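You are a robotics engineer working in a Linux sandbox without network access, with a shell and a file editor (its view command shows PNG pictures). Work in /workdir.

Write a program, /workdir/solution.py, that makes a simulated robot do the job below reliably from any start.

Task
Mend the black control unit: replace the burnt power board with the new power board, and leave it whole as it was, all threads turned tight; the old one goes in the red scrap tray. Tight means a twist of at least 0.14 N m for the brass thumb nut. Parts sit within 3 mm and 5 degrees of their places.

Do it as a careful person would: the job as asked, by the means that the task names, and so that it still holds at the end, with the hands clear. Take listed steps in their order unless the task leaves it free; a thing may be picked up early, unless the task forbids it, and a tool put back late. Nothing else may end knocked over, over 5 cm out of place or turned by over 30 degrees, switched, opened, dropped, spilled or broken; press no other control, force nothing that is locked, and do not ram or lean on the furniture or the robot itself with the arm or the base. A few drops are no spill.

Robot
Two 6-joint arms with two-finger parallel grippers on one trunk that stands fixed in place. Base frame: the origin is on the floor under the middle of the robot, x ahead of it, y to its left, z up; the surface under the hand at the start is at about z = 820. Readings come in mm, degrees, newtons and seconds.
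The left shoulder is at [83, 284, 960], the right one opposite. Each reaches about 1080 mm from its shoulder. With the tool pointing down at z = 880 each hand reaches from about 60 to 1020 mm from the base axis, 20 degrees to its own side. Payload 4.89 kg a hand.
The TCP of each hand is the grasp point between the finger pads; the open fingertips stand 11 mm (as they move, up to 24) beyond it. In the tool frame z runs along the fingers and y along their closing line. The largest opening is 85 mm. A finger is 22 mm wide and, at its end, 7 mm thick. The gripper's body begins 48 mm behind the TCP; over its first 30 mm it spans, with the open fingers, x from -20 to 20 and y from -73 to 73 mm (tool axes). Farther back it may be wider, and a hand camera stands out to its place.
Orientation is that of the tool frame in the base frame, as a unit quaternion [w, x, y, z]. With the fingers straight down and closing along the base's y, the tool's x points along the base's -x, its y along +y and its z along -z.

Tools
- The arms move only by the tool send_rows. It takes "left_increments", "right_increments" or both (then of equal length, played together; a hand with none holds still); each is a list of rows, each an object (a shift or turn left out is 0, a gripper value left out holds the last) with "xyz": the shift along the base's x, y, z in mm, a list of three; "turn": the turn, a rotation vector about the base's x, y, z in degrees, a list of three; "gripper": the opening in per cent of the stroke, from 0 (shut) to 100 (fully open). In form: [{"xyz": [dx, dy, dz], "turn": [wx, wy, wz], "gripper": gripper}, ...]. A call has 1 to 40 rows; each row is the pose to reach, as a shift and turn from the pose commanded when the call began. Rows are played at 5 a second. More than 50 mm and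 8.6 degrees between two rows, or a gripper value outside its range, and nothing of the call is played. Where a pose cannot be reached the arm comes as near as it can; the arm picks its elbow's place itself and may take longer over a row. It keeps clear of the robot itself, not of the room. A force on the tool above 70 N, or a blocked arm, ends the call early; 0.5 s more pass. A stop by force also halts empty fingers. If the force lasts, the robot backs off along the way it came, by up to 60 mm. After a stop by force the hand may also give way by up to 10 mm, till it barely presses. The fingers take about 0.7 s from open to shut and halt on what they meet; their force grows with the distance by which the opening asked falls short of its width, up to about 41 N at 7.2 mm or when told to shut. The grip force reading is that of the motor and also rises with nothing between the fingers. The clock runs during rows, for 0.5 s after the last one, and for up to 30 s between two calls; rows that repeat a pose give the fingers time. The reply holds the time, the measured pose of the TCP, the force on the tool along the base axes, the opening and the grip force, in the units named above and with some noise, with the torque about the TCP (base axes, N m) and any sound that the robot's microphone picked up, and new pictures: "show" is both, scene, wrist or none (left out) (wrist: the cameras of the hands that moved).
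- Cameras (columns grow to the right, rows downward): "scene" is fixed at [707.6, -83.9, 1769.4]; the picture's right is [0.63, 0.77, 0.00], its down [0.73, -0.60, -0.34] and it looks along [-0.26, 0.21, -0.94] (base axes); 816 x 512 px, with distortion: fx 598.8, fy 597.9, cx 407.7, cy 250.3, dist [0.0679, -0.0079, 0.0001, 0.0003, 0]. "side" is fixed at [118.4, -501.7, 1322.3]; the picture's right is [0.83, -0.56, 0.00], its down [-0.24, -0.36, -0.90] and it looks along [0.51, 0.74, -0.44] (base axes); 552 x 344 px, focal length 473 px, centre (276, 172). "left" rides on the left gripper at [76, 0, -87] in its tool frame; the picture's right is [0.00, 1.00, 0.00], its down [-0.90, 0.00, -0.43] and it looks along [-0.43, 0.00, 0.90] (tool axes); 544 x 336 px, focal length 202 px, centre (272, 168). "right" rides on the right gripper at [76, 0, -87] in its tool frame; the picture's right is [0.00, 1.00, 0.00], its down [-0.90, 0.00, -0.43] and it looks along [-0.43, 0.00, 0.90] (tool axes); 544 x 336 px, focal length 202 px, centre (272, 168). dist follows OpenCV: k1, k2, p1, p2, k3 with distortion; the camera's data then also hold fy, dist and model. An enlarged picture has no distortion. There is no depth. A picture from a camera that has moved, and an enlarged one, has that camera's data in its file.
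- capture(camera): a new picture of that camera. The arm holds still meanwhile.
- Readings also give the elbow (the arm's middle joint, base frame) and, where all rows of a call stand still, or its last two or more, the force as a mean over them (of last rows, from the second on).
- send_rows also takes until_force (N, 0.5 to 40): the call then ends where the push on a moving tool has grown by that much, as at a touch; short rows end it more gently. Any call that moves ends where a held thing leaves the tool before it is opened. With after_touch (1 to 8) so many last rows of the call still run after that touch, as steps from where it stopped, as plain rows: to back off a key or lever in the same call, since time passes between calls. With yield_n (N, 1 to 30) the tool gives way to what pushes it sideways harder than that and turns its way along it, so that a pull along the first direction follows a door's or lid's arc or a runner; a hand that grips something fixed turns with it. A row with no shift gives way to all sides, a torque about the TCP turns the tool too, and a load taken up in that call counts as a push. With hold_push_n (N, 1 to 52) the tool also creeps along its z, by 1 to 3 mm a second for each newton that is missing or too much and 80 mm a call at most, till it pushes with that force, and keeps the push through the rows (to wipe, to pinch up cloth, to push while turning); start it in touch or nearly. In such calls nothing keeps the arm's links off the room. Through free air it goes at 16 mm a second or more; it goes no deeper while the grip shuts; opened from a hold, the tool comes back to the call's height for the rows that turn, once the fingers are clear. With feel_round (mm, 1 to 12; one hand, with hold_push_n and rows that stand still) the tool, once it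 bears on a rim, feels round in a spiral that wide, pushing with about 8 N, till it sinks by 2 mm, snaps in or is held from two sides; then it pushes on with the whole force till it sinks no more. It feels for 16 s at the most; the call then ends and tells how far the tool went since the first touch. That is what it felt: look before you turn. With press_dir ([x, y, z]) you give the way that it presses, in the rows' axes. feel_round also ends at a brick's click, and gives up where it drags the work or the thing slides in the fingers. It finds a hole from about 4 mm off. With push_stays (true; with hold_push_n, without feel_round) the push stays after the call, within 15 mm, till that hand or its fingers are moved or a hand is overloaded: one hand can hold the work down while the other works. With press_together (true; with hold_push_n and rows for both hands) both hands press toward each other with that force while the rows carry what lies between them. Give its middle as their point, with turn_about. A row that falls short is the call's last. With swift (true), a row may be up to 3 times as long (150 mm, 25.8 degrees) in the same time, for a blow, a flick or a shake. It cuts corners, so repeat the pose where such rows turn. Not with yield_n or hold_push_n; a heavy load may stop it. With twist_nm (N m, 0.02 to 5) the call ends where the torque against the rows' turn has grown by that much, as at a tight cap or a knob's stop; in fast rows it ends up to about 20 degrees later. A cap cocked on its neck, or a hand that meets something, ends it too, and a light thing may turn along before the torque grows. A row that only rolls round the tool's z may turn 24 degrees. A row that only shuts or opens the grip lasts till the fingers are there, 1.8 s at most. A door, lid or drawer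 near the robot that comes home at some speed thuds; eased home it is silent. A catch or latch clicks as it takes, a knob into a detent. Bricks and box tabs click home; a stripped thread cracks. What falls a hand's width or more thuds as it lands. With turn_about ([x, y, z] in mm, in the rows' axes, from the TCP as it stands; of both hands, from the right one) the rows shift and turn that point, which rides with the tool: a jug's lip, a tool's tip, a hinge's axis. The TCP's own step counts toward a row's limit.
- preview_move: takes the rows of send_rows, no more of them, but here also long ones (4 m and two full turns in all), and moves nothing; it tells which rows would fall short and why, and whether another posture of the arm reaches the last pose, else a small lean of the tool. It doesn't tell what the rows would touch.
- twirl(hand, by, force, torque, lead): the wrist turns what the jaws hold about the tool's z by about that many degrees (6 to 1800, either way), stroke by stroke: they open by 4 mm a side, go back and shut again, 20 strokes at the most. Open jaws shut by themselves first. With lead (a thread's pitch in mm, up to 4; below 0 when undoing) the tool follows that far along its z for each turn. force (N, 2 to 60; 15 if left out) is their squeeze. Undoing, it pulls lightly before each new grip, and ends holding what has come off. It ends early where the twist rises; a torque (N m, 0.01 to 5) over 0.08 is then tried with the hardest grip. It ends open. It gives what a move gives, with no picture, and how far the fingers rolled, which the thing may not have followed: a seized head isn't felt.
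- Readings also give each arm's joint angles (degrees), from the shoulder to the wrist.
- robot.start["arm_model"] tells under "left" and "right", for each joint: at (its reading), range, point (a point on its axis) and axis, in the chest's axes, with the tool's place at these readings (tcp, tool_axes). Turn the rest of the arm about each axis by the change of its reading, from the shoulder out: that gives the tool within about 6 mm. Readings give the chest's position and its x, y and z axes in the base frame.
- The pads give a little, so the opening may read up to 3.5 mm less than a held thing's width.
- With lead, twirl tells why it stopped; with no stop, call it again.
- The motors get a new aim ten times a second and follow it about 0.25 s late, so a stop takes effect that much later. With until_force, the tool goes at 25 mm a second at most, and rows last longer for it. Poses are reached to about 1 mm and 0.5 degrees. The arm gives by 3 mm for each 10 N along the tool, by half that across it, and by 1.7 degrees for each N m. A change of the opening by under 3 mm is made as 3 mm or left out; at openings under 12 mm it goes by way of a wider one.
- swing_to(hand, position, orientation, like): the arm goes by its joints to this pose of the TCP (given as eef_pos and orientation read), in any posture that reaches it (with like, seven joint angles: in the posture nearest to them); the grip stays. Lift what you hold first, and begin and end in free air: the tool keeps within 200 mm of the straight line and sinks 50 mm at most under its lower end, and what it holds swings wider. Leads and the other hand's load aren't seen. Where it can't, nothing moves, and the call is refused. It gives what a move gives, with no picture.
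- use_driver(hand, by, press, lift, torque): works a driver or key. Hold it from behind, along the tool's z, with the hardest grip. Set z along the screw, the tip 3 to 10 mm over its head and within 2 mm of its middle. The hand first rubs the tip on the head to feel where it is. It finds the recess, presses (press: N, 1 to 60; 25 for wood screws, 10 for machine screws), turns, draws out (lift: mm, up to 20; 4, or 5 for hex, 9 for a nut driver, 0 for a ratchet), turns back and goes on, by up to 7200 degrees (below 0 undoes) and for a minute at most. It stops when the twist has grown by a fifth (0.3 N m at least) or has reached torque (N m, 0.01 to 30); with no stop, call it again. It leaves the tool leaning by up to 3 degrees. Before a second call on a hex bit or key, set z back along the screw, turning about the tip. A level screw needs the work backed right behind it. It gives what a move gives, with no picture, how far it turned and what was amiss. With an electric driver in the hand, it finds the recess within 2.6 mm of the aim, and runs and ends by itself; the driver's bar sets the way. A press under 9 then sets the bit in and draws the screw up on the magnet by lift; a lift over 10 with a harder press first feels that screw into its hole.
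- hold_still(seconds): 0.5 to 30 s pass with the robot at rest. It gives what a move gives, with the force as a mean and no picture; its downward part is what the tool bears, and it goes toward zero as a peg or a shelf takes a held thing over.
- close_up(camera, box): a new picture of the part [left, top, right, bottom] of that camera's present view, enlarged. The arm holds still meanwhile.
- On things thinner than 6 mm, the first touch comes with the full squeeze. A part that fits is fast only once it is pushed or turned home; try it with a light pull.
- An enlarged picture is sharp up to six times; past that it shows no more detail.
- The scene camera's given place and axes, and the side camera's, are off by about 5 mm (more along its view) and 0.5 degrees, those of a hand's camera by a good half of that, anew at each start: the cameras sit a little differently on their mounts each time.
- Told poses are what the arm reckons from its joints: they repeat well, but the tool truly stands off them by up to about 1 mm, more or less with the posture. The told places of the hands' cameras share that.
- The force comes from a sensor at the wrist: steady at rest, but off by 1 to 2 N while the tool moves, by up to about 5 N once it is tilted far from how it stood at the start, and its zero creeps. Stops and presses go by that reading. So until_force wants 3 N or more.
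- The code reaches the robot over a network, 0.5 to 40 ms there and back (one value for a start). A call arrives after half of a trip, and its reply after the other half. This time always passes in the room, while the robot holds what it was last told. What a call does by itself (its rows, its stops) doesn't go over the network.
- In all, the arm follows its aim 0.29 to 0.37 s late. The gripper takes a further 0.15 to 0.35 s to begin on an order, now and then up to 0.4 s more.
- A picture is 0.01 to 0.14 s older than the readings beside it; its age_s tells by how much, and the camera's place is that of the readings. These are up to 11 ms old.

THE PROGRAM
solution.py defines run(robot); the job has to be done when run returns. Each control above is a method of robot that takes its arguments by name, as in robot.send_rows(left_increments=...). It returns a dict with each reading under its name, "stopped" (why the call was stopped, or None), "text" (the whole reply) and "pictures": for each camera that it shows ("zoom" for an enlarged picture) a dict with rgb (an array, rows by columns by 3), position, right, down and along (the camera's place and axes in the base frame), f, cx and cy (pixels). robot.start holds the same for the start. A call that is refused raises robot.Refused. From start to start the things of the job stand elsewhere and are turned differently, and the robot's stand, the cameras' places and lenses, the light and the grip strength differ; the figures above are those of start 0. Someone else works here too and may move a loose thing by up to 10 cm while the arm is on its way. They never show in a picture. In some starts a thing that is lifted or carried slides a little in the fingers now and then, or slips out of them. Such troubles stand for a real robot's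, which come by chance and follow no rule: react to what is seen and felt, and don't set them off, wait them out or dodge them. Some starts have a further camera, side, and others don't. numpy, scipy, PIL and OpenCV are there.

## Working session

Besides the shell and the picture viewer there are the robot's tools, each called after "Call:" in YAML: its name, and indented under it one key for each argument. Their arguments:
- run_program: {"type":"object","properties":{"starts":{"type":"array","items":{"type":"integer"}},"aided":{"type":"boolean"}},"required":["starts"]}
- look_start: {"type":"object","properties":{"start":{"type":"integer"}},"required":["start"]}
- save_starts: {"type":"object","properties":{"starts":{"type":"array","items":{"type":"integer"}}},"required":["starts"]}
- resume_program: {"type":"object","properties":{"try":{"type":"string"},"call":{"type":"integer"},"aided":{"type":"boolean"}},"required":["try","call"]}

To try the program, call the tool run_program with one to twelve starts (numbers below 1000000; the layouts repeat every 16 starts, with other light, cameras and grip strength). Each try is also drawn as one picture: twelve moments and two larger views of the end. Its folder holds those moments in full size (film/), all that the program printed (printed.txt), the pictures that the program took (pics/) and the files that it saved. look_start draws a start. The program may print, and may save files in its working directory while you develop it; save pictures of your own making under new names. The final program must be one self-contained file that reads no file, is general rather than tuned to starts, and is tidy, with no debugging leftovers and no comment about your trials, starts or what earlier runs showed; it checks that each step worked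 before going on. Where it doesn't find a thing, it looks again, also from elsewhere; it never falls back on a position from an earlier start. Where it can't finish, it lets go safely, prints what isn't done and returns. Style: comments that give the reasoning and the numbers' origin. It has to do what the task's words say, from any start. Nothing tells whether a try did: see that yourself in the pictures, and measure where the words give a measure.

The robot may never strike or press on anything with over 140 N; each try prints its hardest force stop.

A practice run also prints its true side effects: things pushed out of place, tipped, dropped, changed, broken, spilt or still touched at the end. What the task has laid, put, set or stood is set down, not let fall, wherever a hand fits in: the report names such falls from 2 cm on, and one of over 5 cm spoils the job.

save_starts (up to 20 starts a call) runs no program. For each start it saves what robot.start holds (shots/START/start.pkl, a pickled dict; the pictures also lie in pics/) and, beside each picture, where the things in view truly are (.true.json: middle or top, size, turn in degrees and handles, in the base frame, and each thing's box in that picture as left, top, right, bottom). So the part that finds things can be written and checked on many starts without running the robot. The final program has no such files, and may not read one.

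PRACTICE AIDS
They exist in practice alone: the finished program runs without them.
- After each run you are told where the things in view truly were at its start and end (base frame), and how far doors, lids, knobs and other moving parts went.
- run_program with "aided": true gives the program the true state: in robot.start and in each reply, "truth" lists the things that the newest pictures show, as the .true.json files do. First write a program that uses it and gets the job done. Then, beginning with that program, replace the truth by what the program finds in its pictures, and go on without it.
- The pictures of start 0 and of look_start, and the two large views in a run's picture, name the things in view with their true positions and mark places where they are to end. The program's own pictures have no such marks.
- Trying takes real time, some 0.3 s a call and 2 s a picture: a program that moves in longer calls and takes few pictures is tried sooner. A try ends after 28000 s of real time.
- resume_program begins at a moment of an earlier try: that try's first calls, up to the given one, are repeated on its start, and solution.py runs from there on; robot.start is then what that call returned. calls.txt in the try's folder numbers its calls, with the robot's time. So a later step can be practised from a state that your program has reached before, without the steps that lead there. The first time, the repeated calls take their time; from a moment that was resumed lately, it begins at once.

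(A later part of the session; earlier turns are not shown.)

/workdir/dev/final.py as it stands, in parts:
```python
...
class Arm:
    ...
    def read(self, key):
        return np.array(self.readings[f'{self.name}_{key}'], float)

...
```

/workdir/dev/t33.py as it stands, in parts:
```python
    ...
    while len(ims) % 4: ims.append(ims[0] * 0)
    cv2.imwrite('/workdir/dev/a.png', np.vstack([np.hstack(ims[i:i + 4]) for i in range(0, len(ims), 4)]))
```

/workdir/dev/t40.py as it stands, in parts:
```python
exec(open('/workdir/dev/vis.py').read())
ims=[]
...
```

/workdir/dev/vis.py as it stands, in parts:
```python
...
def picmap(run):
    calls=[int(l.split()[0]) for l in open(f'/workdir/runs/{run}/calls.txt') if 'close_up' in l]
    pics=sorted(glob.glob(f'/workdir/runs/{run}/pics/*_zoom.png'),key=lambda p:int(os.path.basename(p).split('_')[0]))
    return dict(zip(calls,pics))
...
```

```bash
cd /workdir/dev; cat > pc.py <<'E'
exec(open('/workdir/dev/vis.py').read())
run=sys.argv[1]; m=picmap(run); ims=[]
for c in sys.argv[2:]:
    im=cv2.resize(cv2.imread(m[int(c)]),(520,320)); cv2.putText(im,c,(3,18),0,.6,(255,255,255),2); ims.append(im)
while len(ims)%3: ims.append(ims[0]*0)
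cv2.imwrite('/workdir/dev/a.png',np.vstack([np.hstack(ims[i:i+3]) for i in range(0,len(ims),3)]))
E
python pc.py 039_start2 443 445 447 487 489 491
```

```text
(no output)
```

View /workdir/dev/a.png

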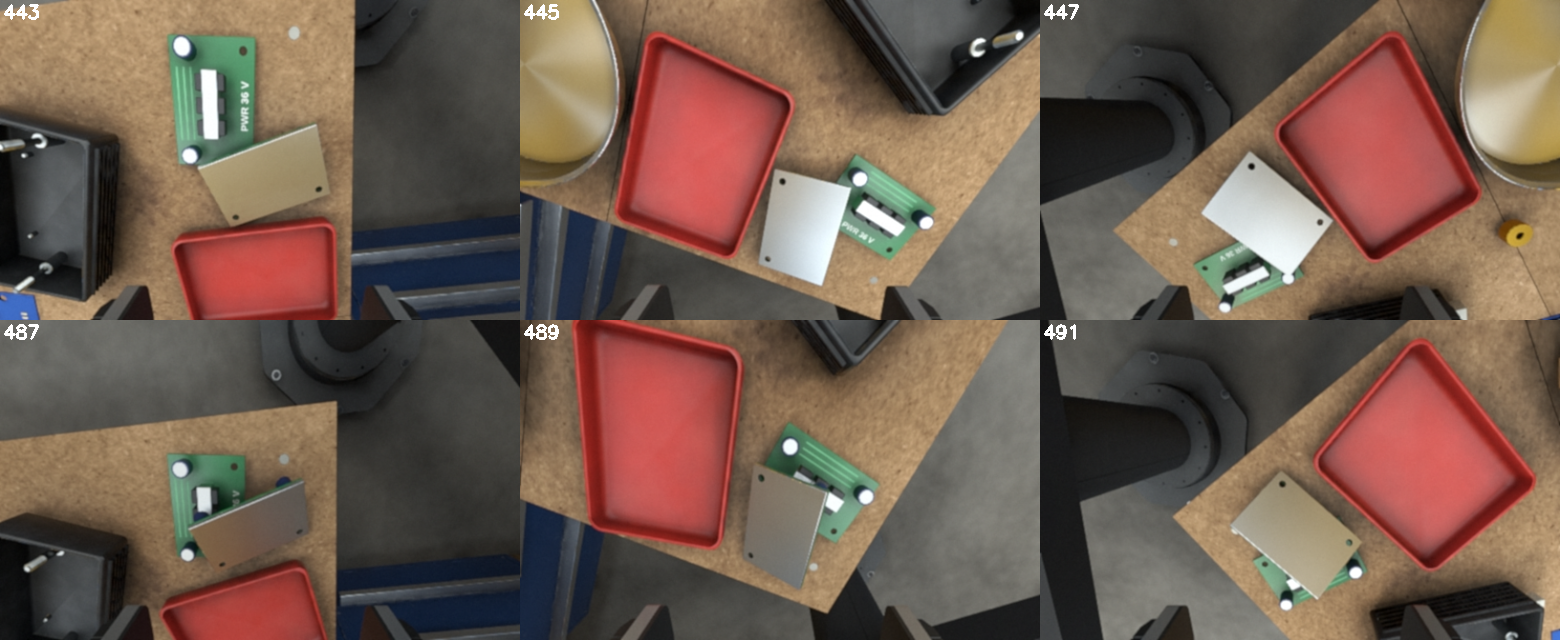

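```bash
cd /workdir; for s in 1 5 8 11; do echo == $s; grep -n -E "DROP|RECOVERED|SETBACK [0-9]+ [a-z]|locate|way_out|STEP" runs/039_start$s/log.txt | grep -v -E "fit |STEP .* (survey|bring|calib|step|remove)" | cut -c1-170 | grep -B4 -A3 "in the way" | sed 's/  */ /g'; done
```

```text
== 1
647:RECOVERED 579 new power board False
666:DROP 594 new power board [-41.97 13.88 -1.54]
680: locate new power board [642.9 28.11 820. -33.42 0. 0. ] tilt 0 sits False
681: way_out new power board right w 42 lean 0 skew 0 cost -5.0 goal [679. 36.] tilt 0 lean 0
685:SETBACK 610 something was in the way of the fingers at the new power board
695: locate new power board [643.12 28.34 820. -33.41 0. 0. ] tilt 0 sits False
696: way_out new power board right w 42 lean 0 skew 0 cost -4.8 goal [679. 36.] tilt 0 lean 0
700:SETBACK 622 something was in the way of the fingers at the new power board
710: locate new power board [643.15 28.35 820. -33.44 0. 0. ] tilt 0 sits False
711: way_out new power board right w 19 lean 15 skew 15 cost 0.4 goal [679. 36.] tilt 0 lean 0
728:RECOVERED 646 new power board False
== 5
378:STEP 333 scrap
425:DROP 371 new power board [ 6.32 -12.1 15.35]
435: locate new power board [572.3 -90.13 829.57 -0.33 -10.19 0.31] tilt 10 sits False
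436: way_out new power board right w 42 lean 30 skew 0 cost -0.8 goal [ 742. -105.] tilt 0 lean 20
440:SETBACK 381 something was in the way of the fingers at the new power board
450: locate new power board [572.73 -90.59 830.08 -0.5 -8.72 1.09] tilt 9 sits False
451: way_out new power board right w 42 lean 29 skew 0 cost -0.7 goal [ 742. -105.] tilt 0 lean 20
455:SETBACK 393 something was in the way of the fingers at the new power board
465: locate new power board [572.94 -90.87 829.6 -0.44 -9.1 1.07] tilt 9 sits False
466: way_out new power board right w 19 lean 19 skew 15 cost 1.8 goal [ 742. -105.] tilt 0 lean 20
483:RECOVERED 417 new power board False
== 8
427:STEP 386 scrap
481:DROP 426 new power board [ 12.22 -78.03 12.54]
491: locate new power board [ 774.19 -200.2 821.45 -6.97 -1.9 0.28] tilt 2 sits False
492: way_out new power board right w 42 lean 2 skew 0 cost -4.9 goal [ 922. -234.] tilt 0 lean 0
496:SETBACK 436 something was in the way of the fingers at the new power board
506: locate new power board [ 774.19 -200.2 821.57 -7. -1.85 0.26] tilt 2 sits False
507: way_out new power board right w 42 lean 2 skew 0 cost -4.9 goal [ 922. -234.] tilt 0 lean 0
511:SETBACK 448 something was in the way of the fingers at the new power board
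521: locate new power board [ 774.09 -200.3 821.6 -6.99 -1.92 0.29] tilt 2 sits False
522: way_out new power board right w 42 lean 38 skew 0 cost -3.1 goal [ 922. -234.] tilt 0 lean 40
539:RECOVERED 472 new power board False
== 11
543:RECOVERED 475 new power board False
562:DROP 490 new power board [-52.22 0.62 39.1 ]
576: locate new power board [543.03 -70.36 820. -14.32 0. 0. ] tilt 0 sits False
577: way_out new power board right w 42 lean 0 skew 0 cost -5.0 goal [673. -3.] tilt 0 lean 0
581:SETBACK 506 something was in the way of the fingers at the new power board
591: locate new power board [543.21 -70.26 820. -14.31 0. 0. ] tilt 0 sits False
592: way_out new power board right w 42 lean 0 skew 0 cost -5.0 goal [673. -3.] tilt 0 lean 0
596:SETBACK 518 something was in the way of the fingers at the new power board
606: locate new power board [543.38 -70.12 820. -14.11 0. 0. ] tilt 0 sits False
607: way_out new power board right w 19 lean 20 skew 0 cost -2.6 goal [673. -3.] tilt 0 lean 20
624:RECOVERED 542 new power board False
```

```bash
cd /workdir; cat dev/src/30_vision.py
```

```text
# ----------------------------------------------------------------------------
# Seeing: colours find a part roughly, its edges then give its pose.
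# ----------------------------------------------------------------------------

class View:
    """An undistorted picture and the pose of the camera that took it."""

    def __init__(self, picture, mount=np.eye(4)):
        self.rgb = np.asarray(picture['rgb'], np.float32)
        self.f = picture['f']
        self.centre = np.array([picture['cx'], picture['cy']]) - 0.5    # counted from a pixel's middle
        self.told = np.eye(4)
        axes = np.array([picture[key] for key in ('right', 'down', 'along')]).T
        self.told[:3, :3] = Rotation.from_matrix(axes).as_matrix()
        self.told[:3, 3] = picture['position']
        self.mount = mount      # how the camera really sits, against its told pose

    def project(self, points, mount=None):
        """Pixels of base-frame points, and the size of a pixel there in mm."""
        camera = self.told @ (self.mount if mount is None else mount)
        local = (np.asarray(points) - camera[:3, 3]) @ camera[:3, :3]
        pixel = np.maximum(local[..., 2], 1.0) / self.f
        return self.centre + local[..., :2] / pixel[..., None], pixel

    def holds(self, uv, margin=1):
        size = np.array(self.rgb.shape[1::-1])
        return np.all((uv >= margin) & (uv <= size - 1 - margin), axis=-1)

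    def sample(self, uv):
        uv = uv.astype(np.float32)
        return cv2.remap(self.rgb, uv[..., 0], uv[..., 1], cv2.INTER_LINEAR,
                         borderMode=cv2.BORDER_REPLICATE)

    def colours(self, grid):
        """For each colour, how well (0 to 1) the points of a grid show it.

        Colours are judged against the tan table top, which takes out exposure and colour cast.
        """
        def tones(rgb):
            r, g, b = np.moveaxis(np.log(cv2.GaussianBlur(rgb, (0, 0), 0.7) + 8), -1, 0)
            return np.array([(r + g + b) / 3, r - g, g - b])

        def ramp(value, zero, one):
            return np.clip((value - zero) / (one - zero), 0, 1)

        all_over = tones(self.rgb)
        tan = (all_over[0] > 4) & (abs(all_over[1] - 0.3) < 0.18) & (abs(all_over[2] - 0.35) < 0.22)
        table = np.median(all_over[:, tan], axis=1) if tan.mean() > 0.02 else [4.95, 0.22, 0.29]
        uv = self.project(grid)[0]
        rgb = self.sample(uv)
        light, red, yellow = tones(rgb) - np.reshape(table, (3, 1, 1))
        # The table is redder than grey by 0.22 and yellower by 0.29.
        grey = ramp(np.hypot(red + 0.22, yellow + 0.29), 0.26, 0.16)
        maps = {
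            'table': ramp(np.hypot(red, yellow), 0.19, 0.09) * ramp(abs(light + 0.2), 0.72, 0.52),
            'dark': grey * ramp(light, 0.15, -0.1),
            'white': grey * ramp(light, 0.0, 0.25),
            'green': ramp(red, -0.27, -0.4) * ramp(yellow, -0.3, -0.2),
            'blue': ramp(yellow, -0.42, -0.55) * ramp(red, -0.2, -0.3),
            'red': ramp(red, 0.2, 0.35) * ramp(yellow, 0.05, -0.05),
            'brass': ramp(yellow, 0.08, 0.22) * ramp(abs(red), 0.4, 0.25),
            'brass or glare': (yellow > 0.3) & (red > -0.35) | (rgb[..., :2].min(axis=-1) > 249),
        }
        return {name: (value * self.holds(uv)).astype(np.float32) for name, value in maps.items()}


def level_grid(middle, radius, z, cell):
    steps = np.arange(-radius, radius + 1, cell)
    x, y = np.meshgrid(middle[0] + steps, middle[1] + steps)
    return np.stack([x, y, np.full_like(x, z)], axis=-1)


def seek(view, shape, middle, radius, z):
    """Likely poses, best first, of a part that lies level at height z: (score, pose) pairs."""
    cell = 1.5 if shape is NUT else 3.0
    grid = level_grid(middle, radius + shape.half[0], z + shape.face, cell)
    maps = view.colours(grid)
    around = level_grid((0, 0), cell * np.ceil(norm(shape.paint[0][2]) / cell), 0, cell)
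    yaws = [0] if shape is NUT else range(0, 360, 8)
    scores = []
    for yaw in yaws:
        local = apply(flat(0, 0, 0, -yaw), around)[..., :2]
        owner = np.full(local.shape[:2], -1)
        for i, (_, _, half, at) in enumerate(shape.paint):
            owner[np.all(abs(local - at) <= half, axis=-1)] = i
        kernels = {}
        for i, (colour, weight, _, _) in enumerate(shape.paint):
            kernels[colour] = kernels.get(colour, 0) + weight * (owner == i) / np.sum(owner == i)
        scores.append(sum(cv2.filter2D(maps[colour], -1, kernel, borderType=cv2.BORDER_CONSTANT)
                          for colour, kernel in kernels.items()))
    best, turn = np.max(scores, axis=0), np.argmax(scores, axis=0)
    found = []
    while len(found) < 3 and best.max() > 0.3:
        at = np.unravel_index(best.argmax(), best.shape)
        found.append((best[at], flat(*grid[at][:2], z, yaws[turn[at]])))
        best[norm(grid - grid[at], axis=-1) < 1.6 * shape.half[1]] = 0
    return found


def match_edges(view, edges, T, reach):
    """Seek each edge point of a part at T in the picture, up to reach mm across its edge.

    Returns the points (part frame), where they were found, the edges' normals in the
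    picture, which points are in view and which were found.
    """
    top, foot, outward, cue = (edges[:, i:i + 3] for i in (0, 3, 6, 9))
    uv, pixel = view.project(apply(T, top))
    along = view.project(apply(T, top + np.cross(UP, outward)))[0] - uv
    along /= norm(along, axis=1, keepdims=True) + 1e-9
    across = along[:, ::-1] * (-1, 1)
    foot_uv = view.project(apply(T, foot))[0]
    use_foot = np.sum((foot_uv - uv) * across, axis=1, keepdims=True) > 0
    points, uv = np.where(use_foot, foot, top), np.where(use_foot, foot_uv, uv)
    shown = view.holds(uv, margin=4)

    span = max(reach / np.median(pixel), 2.0)
    step = max(0.5, span / 30)
    offsets = np.arange(-np.ceil(span / step) - 6, np.ceil(span / step) + 7) * step
    line = uv[:, None] + offsets[None, :, None] * across[:, None]
    colour = np.mean([view.sample(line + k * along[:, None]) for k in (-1.2, 0, 1.2)], axis=0)
    # The 8 grey levels added keep the grain of black faces from counting as an edge.
    level = np.einsum('nkc,nc->nk', np.log(colour + 8), cue)
    fall = -5 * gaussian_filter1d(level, 2.0, axis=1, order=1)      # about the step's height
    peak = (fall >= np.roll(fall, 1, 1)) & (fall >= np.roll(fall, -1, 1)) & (abs(offsets) <= span)
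    merit = peak * np.sqrt(np.maximum(fall, 0)) * np.exp(-0.35 * (offsets / span) ** 2)
    best = np.argmax(merit, axis=1)
    found = shown & ((fall * peak)[np.arange(len(edges)), best] > 0.15)
    # Logs pull an edge toward its dark side, so its place is taken from the plain colours.
    change = np.sum(gaussian_filter1d(colour, 1.0, axis=1, order=1) ** 2, axis=2)
    weight = (change + 1e-6) * (abs(np.arange(len(offsets)) - best[:, None]) <= 4)
    place = uv + (weight @ offsets / weight.sum(axis=1))[:, None] * across
    return points, place, across, shown, found


def edge_misfit(view, matched, T, mount=None):
    """How far, in pixels, each point that was found lies off its edge."""
    points, place, across, _, found = matched
    return found * np.sum((view.project(apply(T, points), mount)[0] - place) * across, axis=1)


def clear_edges(view, shape, T):
    """The edges of a part, less those of its outline behind which its own wall shows."""
    if not shape.tall:
        return shape.edges
    place, outward = shape.edges[:, :3], shape.edges[:, 6:9]
    outline = np.any(abs(place[:, :2]) >= shape.half, axis=1)
    facing = np.sum((apply(inv(T), view.told[:3, 3]) - place) * outward, axis=1) > -3
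    return shape.edges[~(outline & facing)]


def agreement(view, edges, T):
    """The share of a part's edge points that the picture bears out.

    It is the lesser of two shares, along and across the part, because a part
    that has shifted lengthwise still bears out its long sides.
    """
    matched = match_edges(view, edges, T, 1.0)
    shown, found = matched[3:]
    tolerance = max(1.5, 0.4 / view.project(T[:3, 3])[1])
    good = found & (abs(edge_misfit(view, matched, T)) < tolerance)
    weight = edges[:, 6:8] ** 2
    return np.min(good @ weight / np.maximum(shown @ weight, weight.sum(axis=0) / 2 + 1))


def fit(views, shape, guess, slack, reach, calibrate=False):
    """Move a part's pose until its edges lie on those in the pictures; returns pose and agreement.

    slack: how far the guess may be off along and about the part's axes (mm, degrees).
    reach: how far from the guess edges are sought at first (mm).
    With calibrate, the mount of the views' camera is fitted too.
    """
    # The mount's slack is the stated error of a hand's camera.
    slack = np.array([*slack, *([3, 3, 3, 0.4, 0.4, 0.4] if calibrate else [])], float)
    edges = [clear_edges(view, shape, guess) for view in views]
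    x = np.zeros(len(slack))

    def unpack(x):
        d = x * slack
        return guess @ pose(d[:3], d[3:6]), pose(d[6:9], d[9:]) if calibrate else None

    def misfit(x):
        T, mount = unpack(x)
        return np.concatenate([edge_misfit(v, m, T, mount) for v, m in zip(views, matches)])

    for reach in np.r_[np.geomspace(reach, 1.0, 4), 1.0]:
        T = unpack(x)[0]
        matches = [match_edges(v, e, T, reach) for v, e in zip(views, edges)]
        # Ever narrower weights let go of points that fell on fingers, shadows or other things.
        widest = max(1.0, 0.5 * reach / views[0].project(T[:3, 3])[1])
        for width in np.geomspace(widest, max(0.7, widest / 4), 4):
            weight = 1 / (1 + (misfit(x) / width) ** 2) / width
            x = least_squares(lambda x: np.r_[misfit(x) * weight, x], x, method='lm', max_nfev=40).x
        if calibrate:
            for view in views:
                view.mount = unpack(x)[1]
    T = unpack(x)[0]
    return T, np.mean([agreement(v, e, T) for v, e in zip(views, edges)])


def fit_outline(views, guess):
    """The pose of a nut that may have tipped over, from the brass blobs near a guess, or None.

    Blob and nut are compared by how far they extend in 36 directions of each picture.
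    """
    middle = apply(guess, (0, 0, NUT_MIDDLE))
    grid = level_grid(middle, 40, middle[2], 0.4)
    directions = np.array([heading(angle)[:2] for angle in range(0, 360, 10)]).T
    extents = []
    for view in views:
        blobs = label(binary_closing(view.colours(grid)['brass or glare'], iterations=5))[0]
        weights = np.bincount(blobs.ravel(), np.exp(-norm(grid - middle, axis=-1) / 10).ravel())[1:]
        if not weights.size:
            return None
        extents.append((view.project(grid[blobs == weights.argmax() + 1])[0] @ directions).max(axis=0))

    def misfit(x):
        rims = apply(flat(*x[:4]) @ tipped(x[4]), NUT_RIMS)
        shown = [view.project(rims) for view in views]
        return np.concatenate([((uv @ directions).max(axis=0) - extent) * pixel.mean()
                               for (uv, pixel), extent in zip(shown, extents)])

    # It rests on its collar, on collar and body at 53 degrees, or on its side. On its head,
    # it has the same outline from above as upright.
    level, angle = support(guess)
    starts = [(yaw_of(level), angle), (0, 180 * (angle > 135)), *itertools.product(range(0, 360, 45), (53, 90))]
    fits = [least_squares(lambda x: np.r_[misfit(x), (x[2] - level[2, 3]) / 8, (x[3:] - start) / (100, 20)],
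                          [*level[:3, 3], *start], x_scale=(1, 1, 1, 5, 5),
                          loss='cauchy', f_scale=0.5, max_nfev=25) for start in starts]
    fits[0].cost *= 0.6     # one picture may leave it open which way the nut leans
    x = min(fits, key=lambda found: found.cost).x
    if np.percentile(abs(misfit(x)), 70) > 0.7 or abs(x[2] - level[2, 3]) > 20:
        return None
    x[3:] = x[3] + 180 * (wrap(x[4]) < 0), abs(wrap(x[4]))
    if abs(x[4] - 90) > 90 - TUMBLED:       # it stands on one of its ends
        end = 180 * round(x[4] / 180)
        x[2:] = x[2] + apply(tipped(x[4]) - tipped(end), UP * NUT_MIDDLE)[2], yaw_of(level), end
    if len(views) == 1:     # one picture tells its distance badly, so it keeps its height
        way = x[:3] + UP * NUT_MIDDLE - views[0].told[:3, 3]
        x[:3] += way * (level[2, 3] - x[2]) / way[2]
    return flat(*x[:4]) @ tipped(x[4])


def bare_table(view, grid):
    """Which points of a grid on the table, with their neighbours, show bare table top."""
    # Seen coarsely or at a flat angle, a small thing such as a fuse would be missed.
    way = view.told[:3, 3] - grid
    sharp = view.project(grid)[1] * norm(way, axis=-1) / np.maximum(way[..., 2], 1) < 3.5
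    return binary_erosion(sharp & (view.colours(grid)['table'] > 0.6))


def islands(bare, largest):
    """The patches of fewer than that many points that lie amid bare table."""
    patches = label(~bare)[0]
    return ~bare & (np.bincount(patches.ravel())[patches] < largest)
```

```bash
cd /workdir; sed -n 682,685p runs/039_start1/log.txt | cut -c1-200; sed -n 493,496p runs/039_start8/log.txt | cut -c1-200;  sed -n 437,440p runs/039_start5/log.txt | cut -c1-200; grep -h "way_out new\|way_out burnt" runs/039*/log.txt | awk '{print $7}' | sort | uniq -c; grep -n -A12 "way_out.*power board right w 42" runs/039_start8/log.txt | sed -n 28,42p | cut -c1-200; grep -n -B3 -A6 "tipped over" runs/039_start1/log.txt | cut -c1-200
```

```text
608 t1460.5 r shift.travel.move n8 [643.9  28.5 933.    0.2   0.3  29.3] e [1.  0.4 1. ] 0.42 F [ 0.8  0.7 -0.7] Mz 0.03 w 53.1  
609 t1463.9 r lay_flat.shift.feel n14 [643.6  28.6 875.7   0.3   0.3  29.3] e [0.7 0.5 0.4] 0.54 F [ 0.6  0.7 -0.4] Mz 0.04 w 53.1  
610 t1465.7 r lay_flat.shift.feel n10 [643.5  28.8 861.1   0.3   0.2  29.2] e [ 0.6  0.7 11.8] 0.44 F [0.5 0.2 0. ] Mz 0.03 w 53.1 stopped in row 6 (right hand): the force on the tool changed 
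SETBACK 610 something was in the way of the fingers at the new power board
434 t1013.2 r shift.travel.move n11 [ 774.6 -197.9  932.1   -1.7    0.3   76.4] e [-0.1  0.5  0.1] 0.4 F [-0.2  0.3  0.7] Mz 0.0 w 53.2  
435 t1016.6 r lay_flat.shift.feel n14 [ 774.7 -197.9  876.9   -1.7    0.5   76.2] e [0.  0.5 0.2] 0.24 F [ 0.  -0.1  0.8] Mz -0.01 w 53.2  
436 t1018.5 r lay_flat.shift.feel n10 [ 774.1 -198.9  861.5   -1.7    0.3   76.3] e [-0.4  0.4 10.8] 0.28 F [ 0.2 -0.1  1.7] Mz 0.0 w 53.2 stopped in row 7 (right hand): the force on the tool changed 
SETBACK 436 something was in the way of the fingers at the new power board
379 t817.7 r shift.travel.move n14 [572.5 -67.2 931.9 -30.4   0.2  67.9] e [-0.2 -0.6 -0.1] 0.37 F [-0.2 -0.1 -0.2] Mz 0.01 w 53.2  
380 t820.8 r lay_flat.shift.feel n12 [572.6 -67.3 884.8 -30.4   0.3  67.8] e [-0.1 -0.7 -0.1] 0.3 F [-0.4 -0.5  0.4] Mz 0.02 w 53.2  
381 t822.7 r lay_flat.shift.feel n10 [572.7 -75.1 871.1 -30.4   0.3  68.5] e [0.2 4.6 8.6] 0.3 F [-0.5  0.2  0.6] Mz 0.02 w 53.2 stopped in row 7 (right hand): the force on the tool changed 
SETBACK 381 something was in the way of the fingers at the new power board
     12 19
     10 42
     10 58
--
522:      way_out new power board right w 42 lean 38 skew 0 cost -3.1 goal [ 922. -234.] tilt 0 lean 40
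523-458 t1092.1 r shift.travel.move n15 [ 772.  -224.2  931.5   37.8   -4.6   78. ] e [ 0.5 -0.6 -0.5] 0.19 F [-1.7 -0.2 -1.3] Mz -0.14 w 53.2  
524-459 t1095.7 r lay_flat.shift.feel n15 [ 771.5 -223.7  871.5   37.9   -4.4   78. ] e [ 0.  -0.1 -0.3] 0.06 F [-1.2 -0.1 -1.5] Mz -0.08 w 53.2  
525-460 t1098.3 r lay_flat.shift.feel n10 [ 772.9 -208.2  851.3   37.9   -4.4   76.8] e [-0.4 -0.6 -0. ] 0.06 F [-1.1 -0.9 -1.3] Mz -0.08 w 53.2  
526-461 t1100.7 r lay_flat.shift.set_fingers n2 [ 773.  -208.2  851.5   37.8   -4.6   76.8] e [-0.3 -0.6  0.2] 0.19 F [-1.  -0.6 -1.7] Mz -0.07 w 42.0  
527-462 t1102.5 r shift.lift.draw n6 [ 773.3 -207.1  857.4   36.9   -4.1   76.6] e [-0.2  0.  -0.1] 0.09 F [-1.2 -0.2 -2.8] Mz -0.11 w 42.0  
528-463 t1104.3 r shift.lift.move n6 [ 774.1 -207.4  887.2   36.9   -4.1   76.6] e [ 0.6 -0.3 -0.3] 0.09 F [-1.1  0.  -2.8] Mz -0.1 w 42.0  
529-464 t1105.5 r lift.rise.move n3 [ 773.7 -207.2  931.9   36.9   -4.1   76.6] e [ 0.2 -0.1 -0.1] 0.09 F [-1.5  0.2 -2.7] Mz -0.13 w 42.0  
530-465 t1106.5 r lay_flat.shift.move n2 [ 773.2 -208.5  931.7   37.7   -4.5   76.7] e [-0.1 -0.9 -0.3] 0.13 F [-1.2 -0.2 -2.9] Mz -0.08 w 42.0  
531-466 t1108.5 r lay_flat.shift.move n7 [ 920.2 -242.   931.6   39.   -10.2   72.2] e [ 0.4  0.1 -0.4] 0.37 F [-1.2 -0.7 -3.1] Mz -0.06 w 42.0  
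532-467 t1113.5 r shift.drop_off.feel n25 [ 920.7 -242.1  850.4   38.9  -10.2   72.3] e [ 0.9 -0.   6.9] 0.3 F [-1.  -0.4 -1.3] Mz -0.05 w 42.0 stopped in row 23 (right hand): the force on the tool ch
533-468 t1114.9 r lay_flat.shift.set_fingers n2 [ 919.7 -242.1  850.7   38.9  -10.2   72.3] e [-1.   0.   0.3] 0.0 F [-0.6 -0.9 -1.3] Mz -0.03 w 54.0  
534-469 t1116.6 r recover.lay_flat.shift n5 [ 915.  -259.1  870.6   39.   -10.3   73.3] e [-1.4 -0.8  0.3] 0.16 F [-1.2 -0.6 -2.1] Mz -0.08 w 54.0  
884-      seek 780 845.0 [(0.92, array([468.12,  34.55,   0.  ]))]
885-      seek 780 870.0 [(0.77, array([466.62,  34.55,   0.  ])), (0.69, array([565.62, 142.55,   0.  ]))]
886-      fit 781 find.sight.confirm NUT q 0.18 [469.34  33.51 820.01   0.    -0.    -0.  ] d [-0.28  0.46  0.01  0.   -0.   -0.  ]
887:SETBACK 781 the second thumb nut has tipped over
888-782 t1801.3 r find.travel.move n4 [469.   42.4 979.6  -0.4   0.1   0.4] e [ 0.3  0.6 -0.4] 0.6 F [ 1.2  0.2 -0.7] Mz 0.02 w 85.1  
889-784 t1802.6 r circle.travel.move n2 [468.8  42.1 969.3  -0.3   0.1   0.3] e [ 0.2  0.3 -0.7] 0.44 F [ 0.6  0.5 -0.5] Mz 0.04 w 85.1  
890-788 t1804.9 r circle.travel.move n7 [468.9  42.3 969.7  -0.1  -0.3 120.3] e [ 0.3  0.5 -0.3] 0.45 F [ 1.1  0.6 -0.5] Mz 0.03 w 85.1  
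891-792 t1808.3 r circle.travel.move n12 [ 469.    42.2  969.4    0.1    0.1 -119.8] e [ 0.4  0.4 -0.6] 0.26 F [ 1.5  0.6 -0.4] Mz 0.04 w 85.1  
892-      locate_nut second thumb nut [468.82  41.9  825.35 -83.13  -0.    53.39] tilt 53 sits False
893-796 t1812.1 r find.travel.move n12 [471.3  27.8 932.   20.5   2.4  62.7] e [0.7 0.8 0. ] 0.58 F [ 1.5  1.8 -1. ] Mz 0.11 w 85.1  
```

```bash
cd /workdir; grep -n -E "DROP|locate|way_out|parking" runs/039_start8/log.txt | sed 's/  */ /g' | cut -c1-150
```

```text
62: parking first thumb nut right [ 832. -321. 820. -165. 0. 0.]
109: parking second thumb nut right [ 646. -138. 820. -105. 0. 0.]
124: parking lid right [ 922. -234. 820. -30. 0. 0.]
136: parking lid right [ 922. -234. 820. -30. 0. 0.]
165:DROP 155 lid [-12.43 -2.64 -5.85]
177: fit 164 g.locate.sharpened LID q 0.73 [ 751.68 -179.25 843.04 -15.74 37.87 0.1 ] d [-0.72 0.83 -0.38 0.15 -0.6 -0.13]
178: locate lid [ 751.68 -179.25 843.04 -15.74 37.87 0.1 ] tilt 38 sits False
179: way_out lid right w 48 lean 2 skew 0 cost -4.9 goal [ 922. -237.] tilt 0 lean 40
213:DROP 198 lid [-56.95 45.73 25.81]
225: fit 207 g.locate.sharpened LID q 0.87 [730.96 -1.02 820.25 -7.11 0.14 0.07] d [-0.18 -0.11 -1.59 0.09 0.8 -0.53]
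226: locate lid [730.96 -1.02 820. -7.11 0. 0. ] tilt 0 sits False
251: parking logic board right [ 730. -252. 820. -30. 0. 0.]
280:DROP 256 logic board [ 4.12 -49.54 -20.1 ]
292: locate logic board [ 742.68 -228.33 833.91 161.85 -179.42 0. ] tilt 179 sits False
293: way_out logic board left w 60 lean 50 skew 0 cost 103.2 goal [733.45 156.45] tilt 70 lean 60
312: fit 285 g.locate.sharpened LOGIC q 0.18 [ 710.92 137.61 829.97 -136.27 8.66 4.02] d [-0.81 -0.76 0.75 -0.2 3.35 -3. ]
313: locate logic board [ 710.98 136.52 829.21 -135.79 5.36 6.99] tilt 9 sits False
314: way_out logic board right w 18 lean 9 skew 0 cost -4.6 goal [ 733. -252.] tilt 0 lean 0
328: fit 299 g.locate.sharpened LOGIC q 0.92 [ 725.39 116.42 820.29 -135.62 -0.21 0.03] d [ 0.38 0.05 -0.7 0.7 -0.21 -0.06]
329: locate logic board [ 725.39 116.42 820. -135.62 0. 0. ] tilt 0 sits False
348:DROP 318 logic board [ 1.59 -20.47 3.57]
356: fit 321 g.locate.sharpened LOGIC q 0.82 [ 775.03 -157.52 864.7 166.92 -0.88 -0.17] d [ 0.03 0.35 -1.15 0.89 0.87 -0.74]
357: locate logic board [ 775.03 -157.52 864.7 166.92 0. 0. ] tilt 0 sits False
358: way_out logic board right w 18 lean 0 skew 0 cost -5.0 goal [ 733. -252.] tilt 0 lean 0
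392:DROP 354 burnt power board [-345.43 121.09 -16.8 ]
404: locate burnt power board [ 437.72 44.7 846.42 136.66 -175.9 0.06] tilt 176 sits False
405: way_out burnt power board right w 58 lean 59 skew 0 cost 4.0 goal [ 927.44 -213.72] tilt 60 lean 60
423: fit 382 g.locate.sharpened BURNT q 0.89 [ 926.82 -218.82 820.8 -98.85 0.16 0.02] d [-0.45 0.42 -1.44 0.53 -2.77 -2.24]
424: fit 382 g.locate.sharpened BURNT q 0.64 [ 926.82 -218.83 820.83 81.16 -0.22 -0.09] d [ 0.44 -0.43 -1.41 0.54 2.71 2.17]
425: locate burnt power board [ 926.82 -218.82 820. -98.85 0. 0. ] tilt 0 sits False
481:DROP 426 new power board [ 12.22 -78.03 12.54]
489: fit 429 g.locate.sharpened POWER q 0.89 [ 774.19 -200.2 821.45 -6.97 -1.9 0.28] d [ 0.13 -0.15 -2.62 0.19 -3.4 -0.7 ]
490: fit 429 g.locate.sharpened POWER q 0.62 [ 774.2 -200.21 821.5 173.05 1.89 -0.34] d [-0.13 0.16 -2.58 0.21 3.39 0.64]
491: locate new power board [ 774.19 -200.2 821.45 -6.97 -1.9 0.28] tilt 2 sits False
492: way_out new power board right w 42 lean 2 skew 0 cost -4.9 goal [ 922. -234.] tilt 0 lean 0
504: fit 441 g.locate.sharpened POWER q 0.89 [ 774.19 -200.2 821.57 -7. -1.85 0.26] d [-0.13 -0.15 -2.55 -0.13 -3.25 1.34]
505: fit 441 g.locate.sharpened POWER q 0.62 [ 774.19 -200.2 821.63 173.01 1.83 -0.29] d [ 0.14 0.15 -2.49 -0.11 3.23 -1.37]
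506: locate new power board [ 774.19 -200.2 821.57 -7. -1.85 0.26] tilt 2 sits False
507: way_out new power board right w 42 lean 2 skew 0 cost -4.9 goal [ 922. -234.] tilt 0 lean 0
519: fit 453 g.locate.sharpened POWER q 0.90 [ 774.09 -200.3 821.6 -6.99 -1.92 0.29] d [-0.32 -0.1 -2.01 0.02 -3.5 1. ]
520: fit 453 g.locate.sharpened POWER q 0.61 [ 774.09 -200.3 821.64 173. 1.89 -0.36] d [ 0.32 0.1 -1.97 0.01 3.47 -1.07]
521: locate new power board [ 774.09 -200.3 821.6 -6.99 -1.92 0.29] tilt 2 sits False
522: way_out new power board right w 42 lean 38 skew 0 cost -3.1 goal [ 922. -234.] tilt 0 lean 40
558:DROP 487 new power board [ 4.88 11.83 0.83]
566: fit 490 g.locate.sharpened POWER q 0.78 [ 782.76 -109.82 834.66 -15.38 15.6 2.93] d [ 0.44 -0.56 -4.14 -0.41 -1.39 0.54]
567: fit 490 g.locate.sharpened POWER q 0.59 [ 782.76 -109.8 834.73 164.64 -15.62 -2.97] d [-0.43 0.52 -4.07 -0.4 1.37 -0.58]
568: locate new power board [ 782.76 -109.82 834.66 -15.38 15.6 2.93] tilt 16 sits False
569: way_out new power board right w 19 lean 16 skew 0 cost -1.5 goal [ 922. -234.] tilt 0 lean 0
605:DROP 524 new power board [-19.54 -1.07 0.81]
613: fit 527 g.locate.sharpened POWER q 0.88 [ 773.98 -112.61 836.96 -16.75 0.42 16.58] d [ 1.64 -0.52 -4.32 -0.1 -4.61 -0.68]
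614: fit 527 g.locate.sharpened POWER q 0.64 [ 773.98 -112.58 837.07 163.32 -0.49 -16.57] d [-1.6 0.48 -4.23 -0.04 4.56 0.68]
615: locate new power board [ 773.98 -112.61 836.96 -16.75 0.42 16.58] tilt 17 sits False
616: way_out new power board right w 19 lean 3 skew 0 cost -4.0 goal [ 922. -234.] tilt 0 lean 20
652:DROP 561 new power board [-69.21 15.97 65.48]
664: locate new power board [ 643.22 -68.4 842.33 136.92 -178.7 -0.04] tilt 177 sits False
665: way_out new power board right w 58 lean 48 skew 0 cost 5.3 goal [ 919. -209.36] tilt 70 lean 60
683: fit 589 g.locate.sharpened POWER q 0.94 [ 920.06 -228.27 820.63 -88.74 0.23 0.19] d [-0.13 0.19 -1.5 -0.24 2.01 -0.39]
684: fit 589 g.locate.sharpened POWER q 0.63 [ 920.06 -228.26 820.65 91.27 -0.27 -0.22] d [ 0.14 -0.19 -1.48 -0.23 -2.06 0.36]
685: locate new power board [ 920.06 -228.27 820. -88.74 0. 0. ] tilt 0 sits False
```

View /workdir/runs/039_start8/film.png

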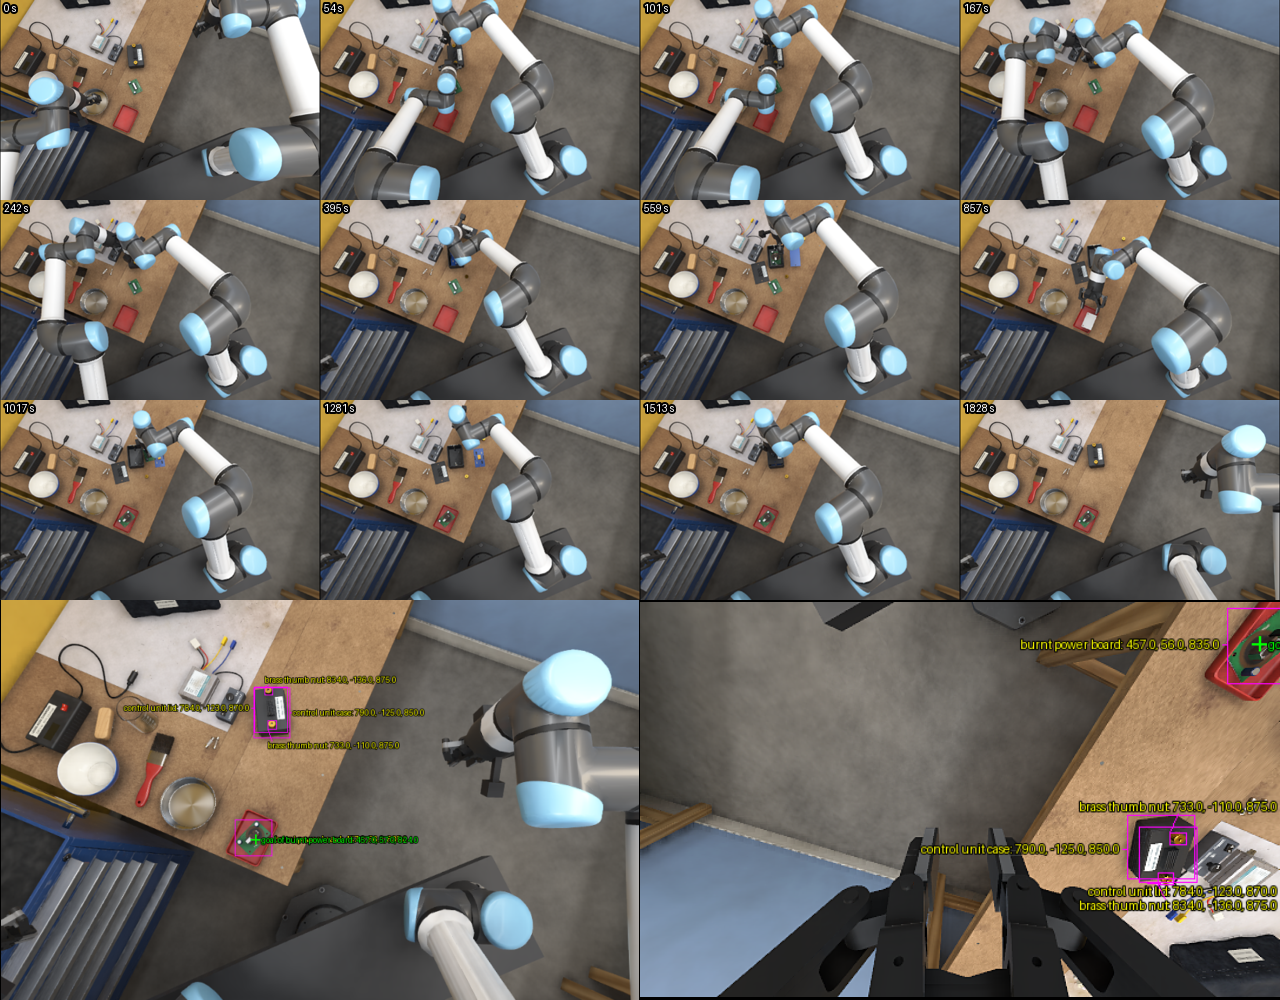

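```bash
cd /workdir/dev; sed -n 213,226p ../runs/039_start8/log.txt | grep body | cut -c1-120; sed -n 165,178p ../runs/039_start8/log.txt | grep body | cut -c1-120; python pc.py 039_start8 158 160 162 207 209 211
```

```text
      body [201, 203, 205] q 12188 [731.02  -1.11 821.96  -6.56  -1.21   0.59] tilt 1
      body [201, 203, 205, 207, 209, 211] q 12608 [731.17  -0.92 821.84  -7.2   -0.67   0.6 ] tilt 1
      body [158, 160, 162] q 5498 [ 749.35 -187.44  846.37  -15.76   53.75   -0.57] tilt 54
      body [158, 160, 162, 164, 166, 168] q 6863 [ 752.13 -180.3   842.82  -15.78   38.47    0.29] tilt 38
```

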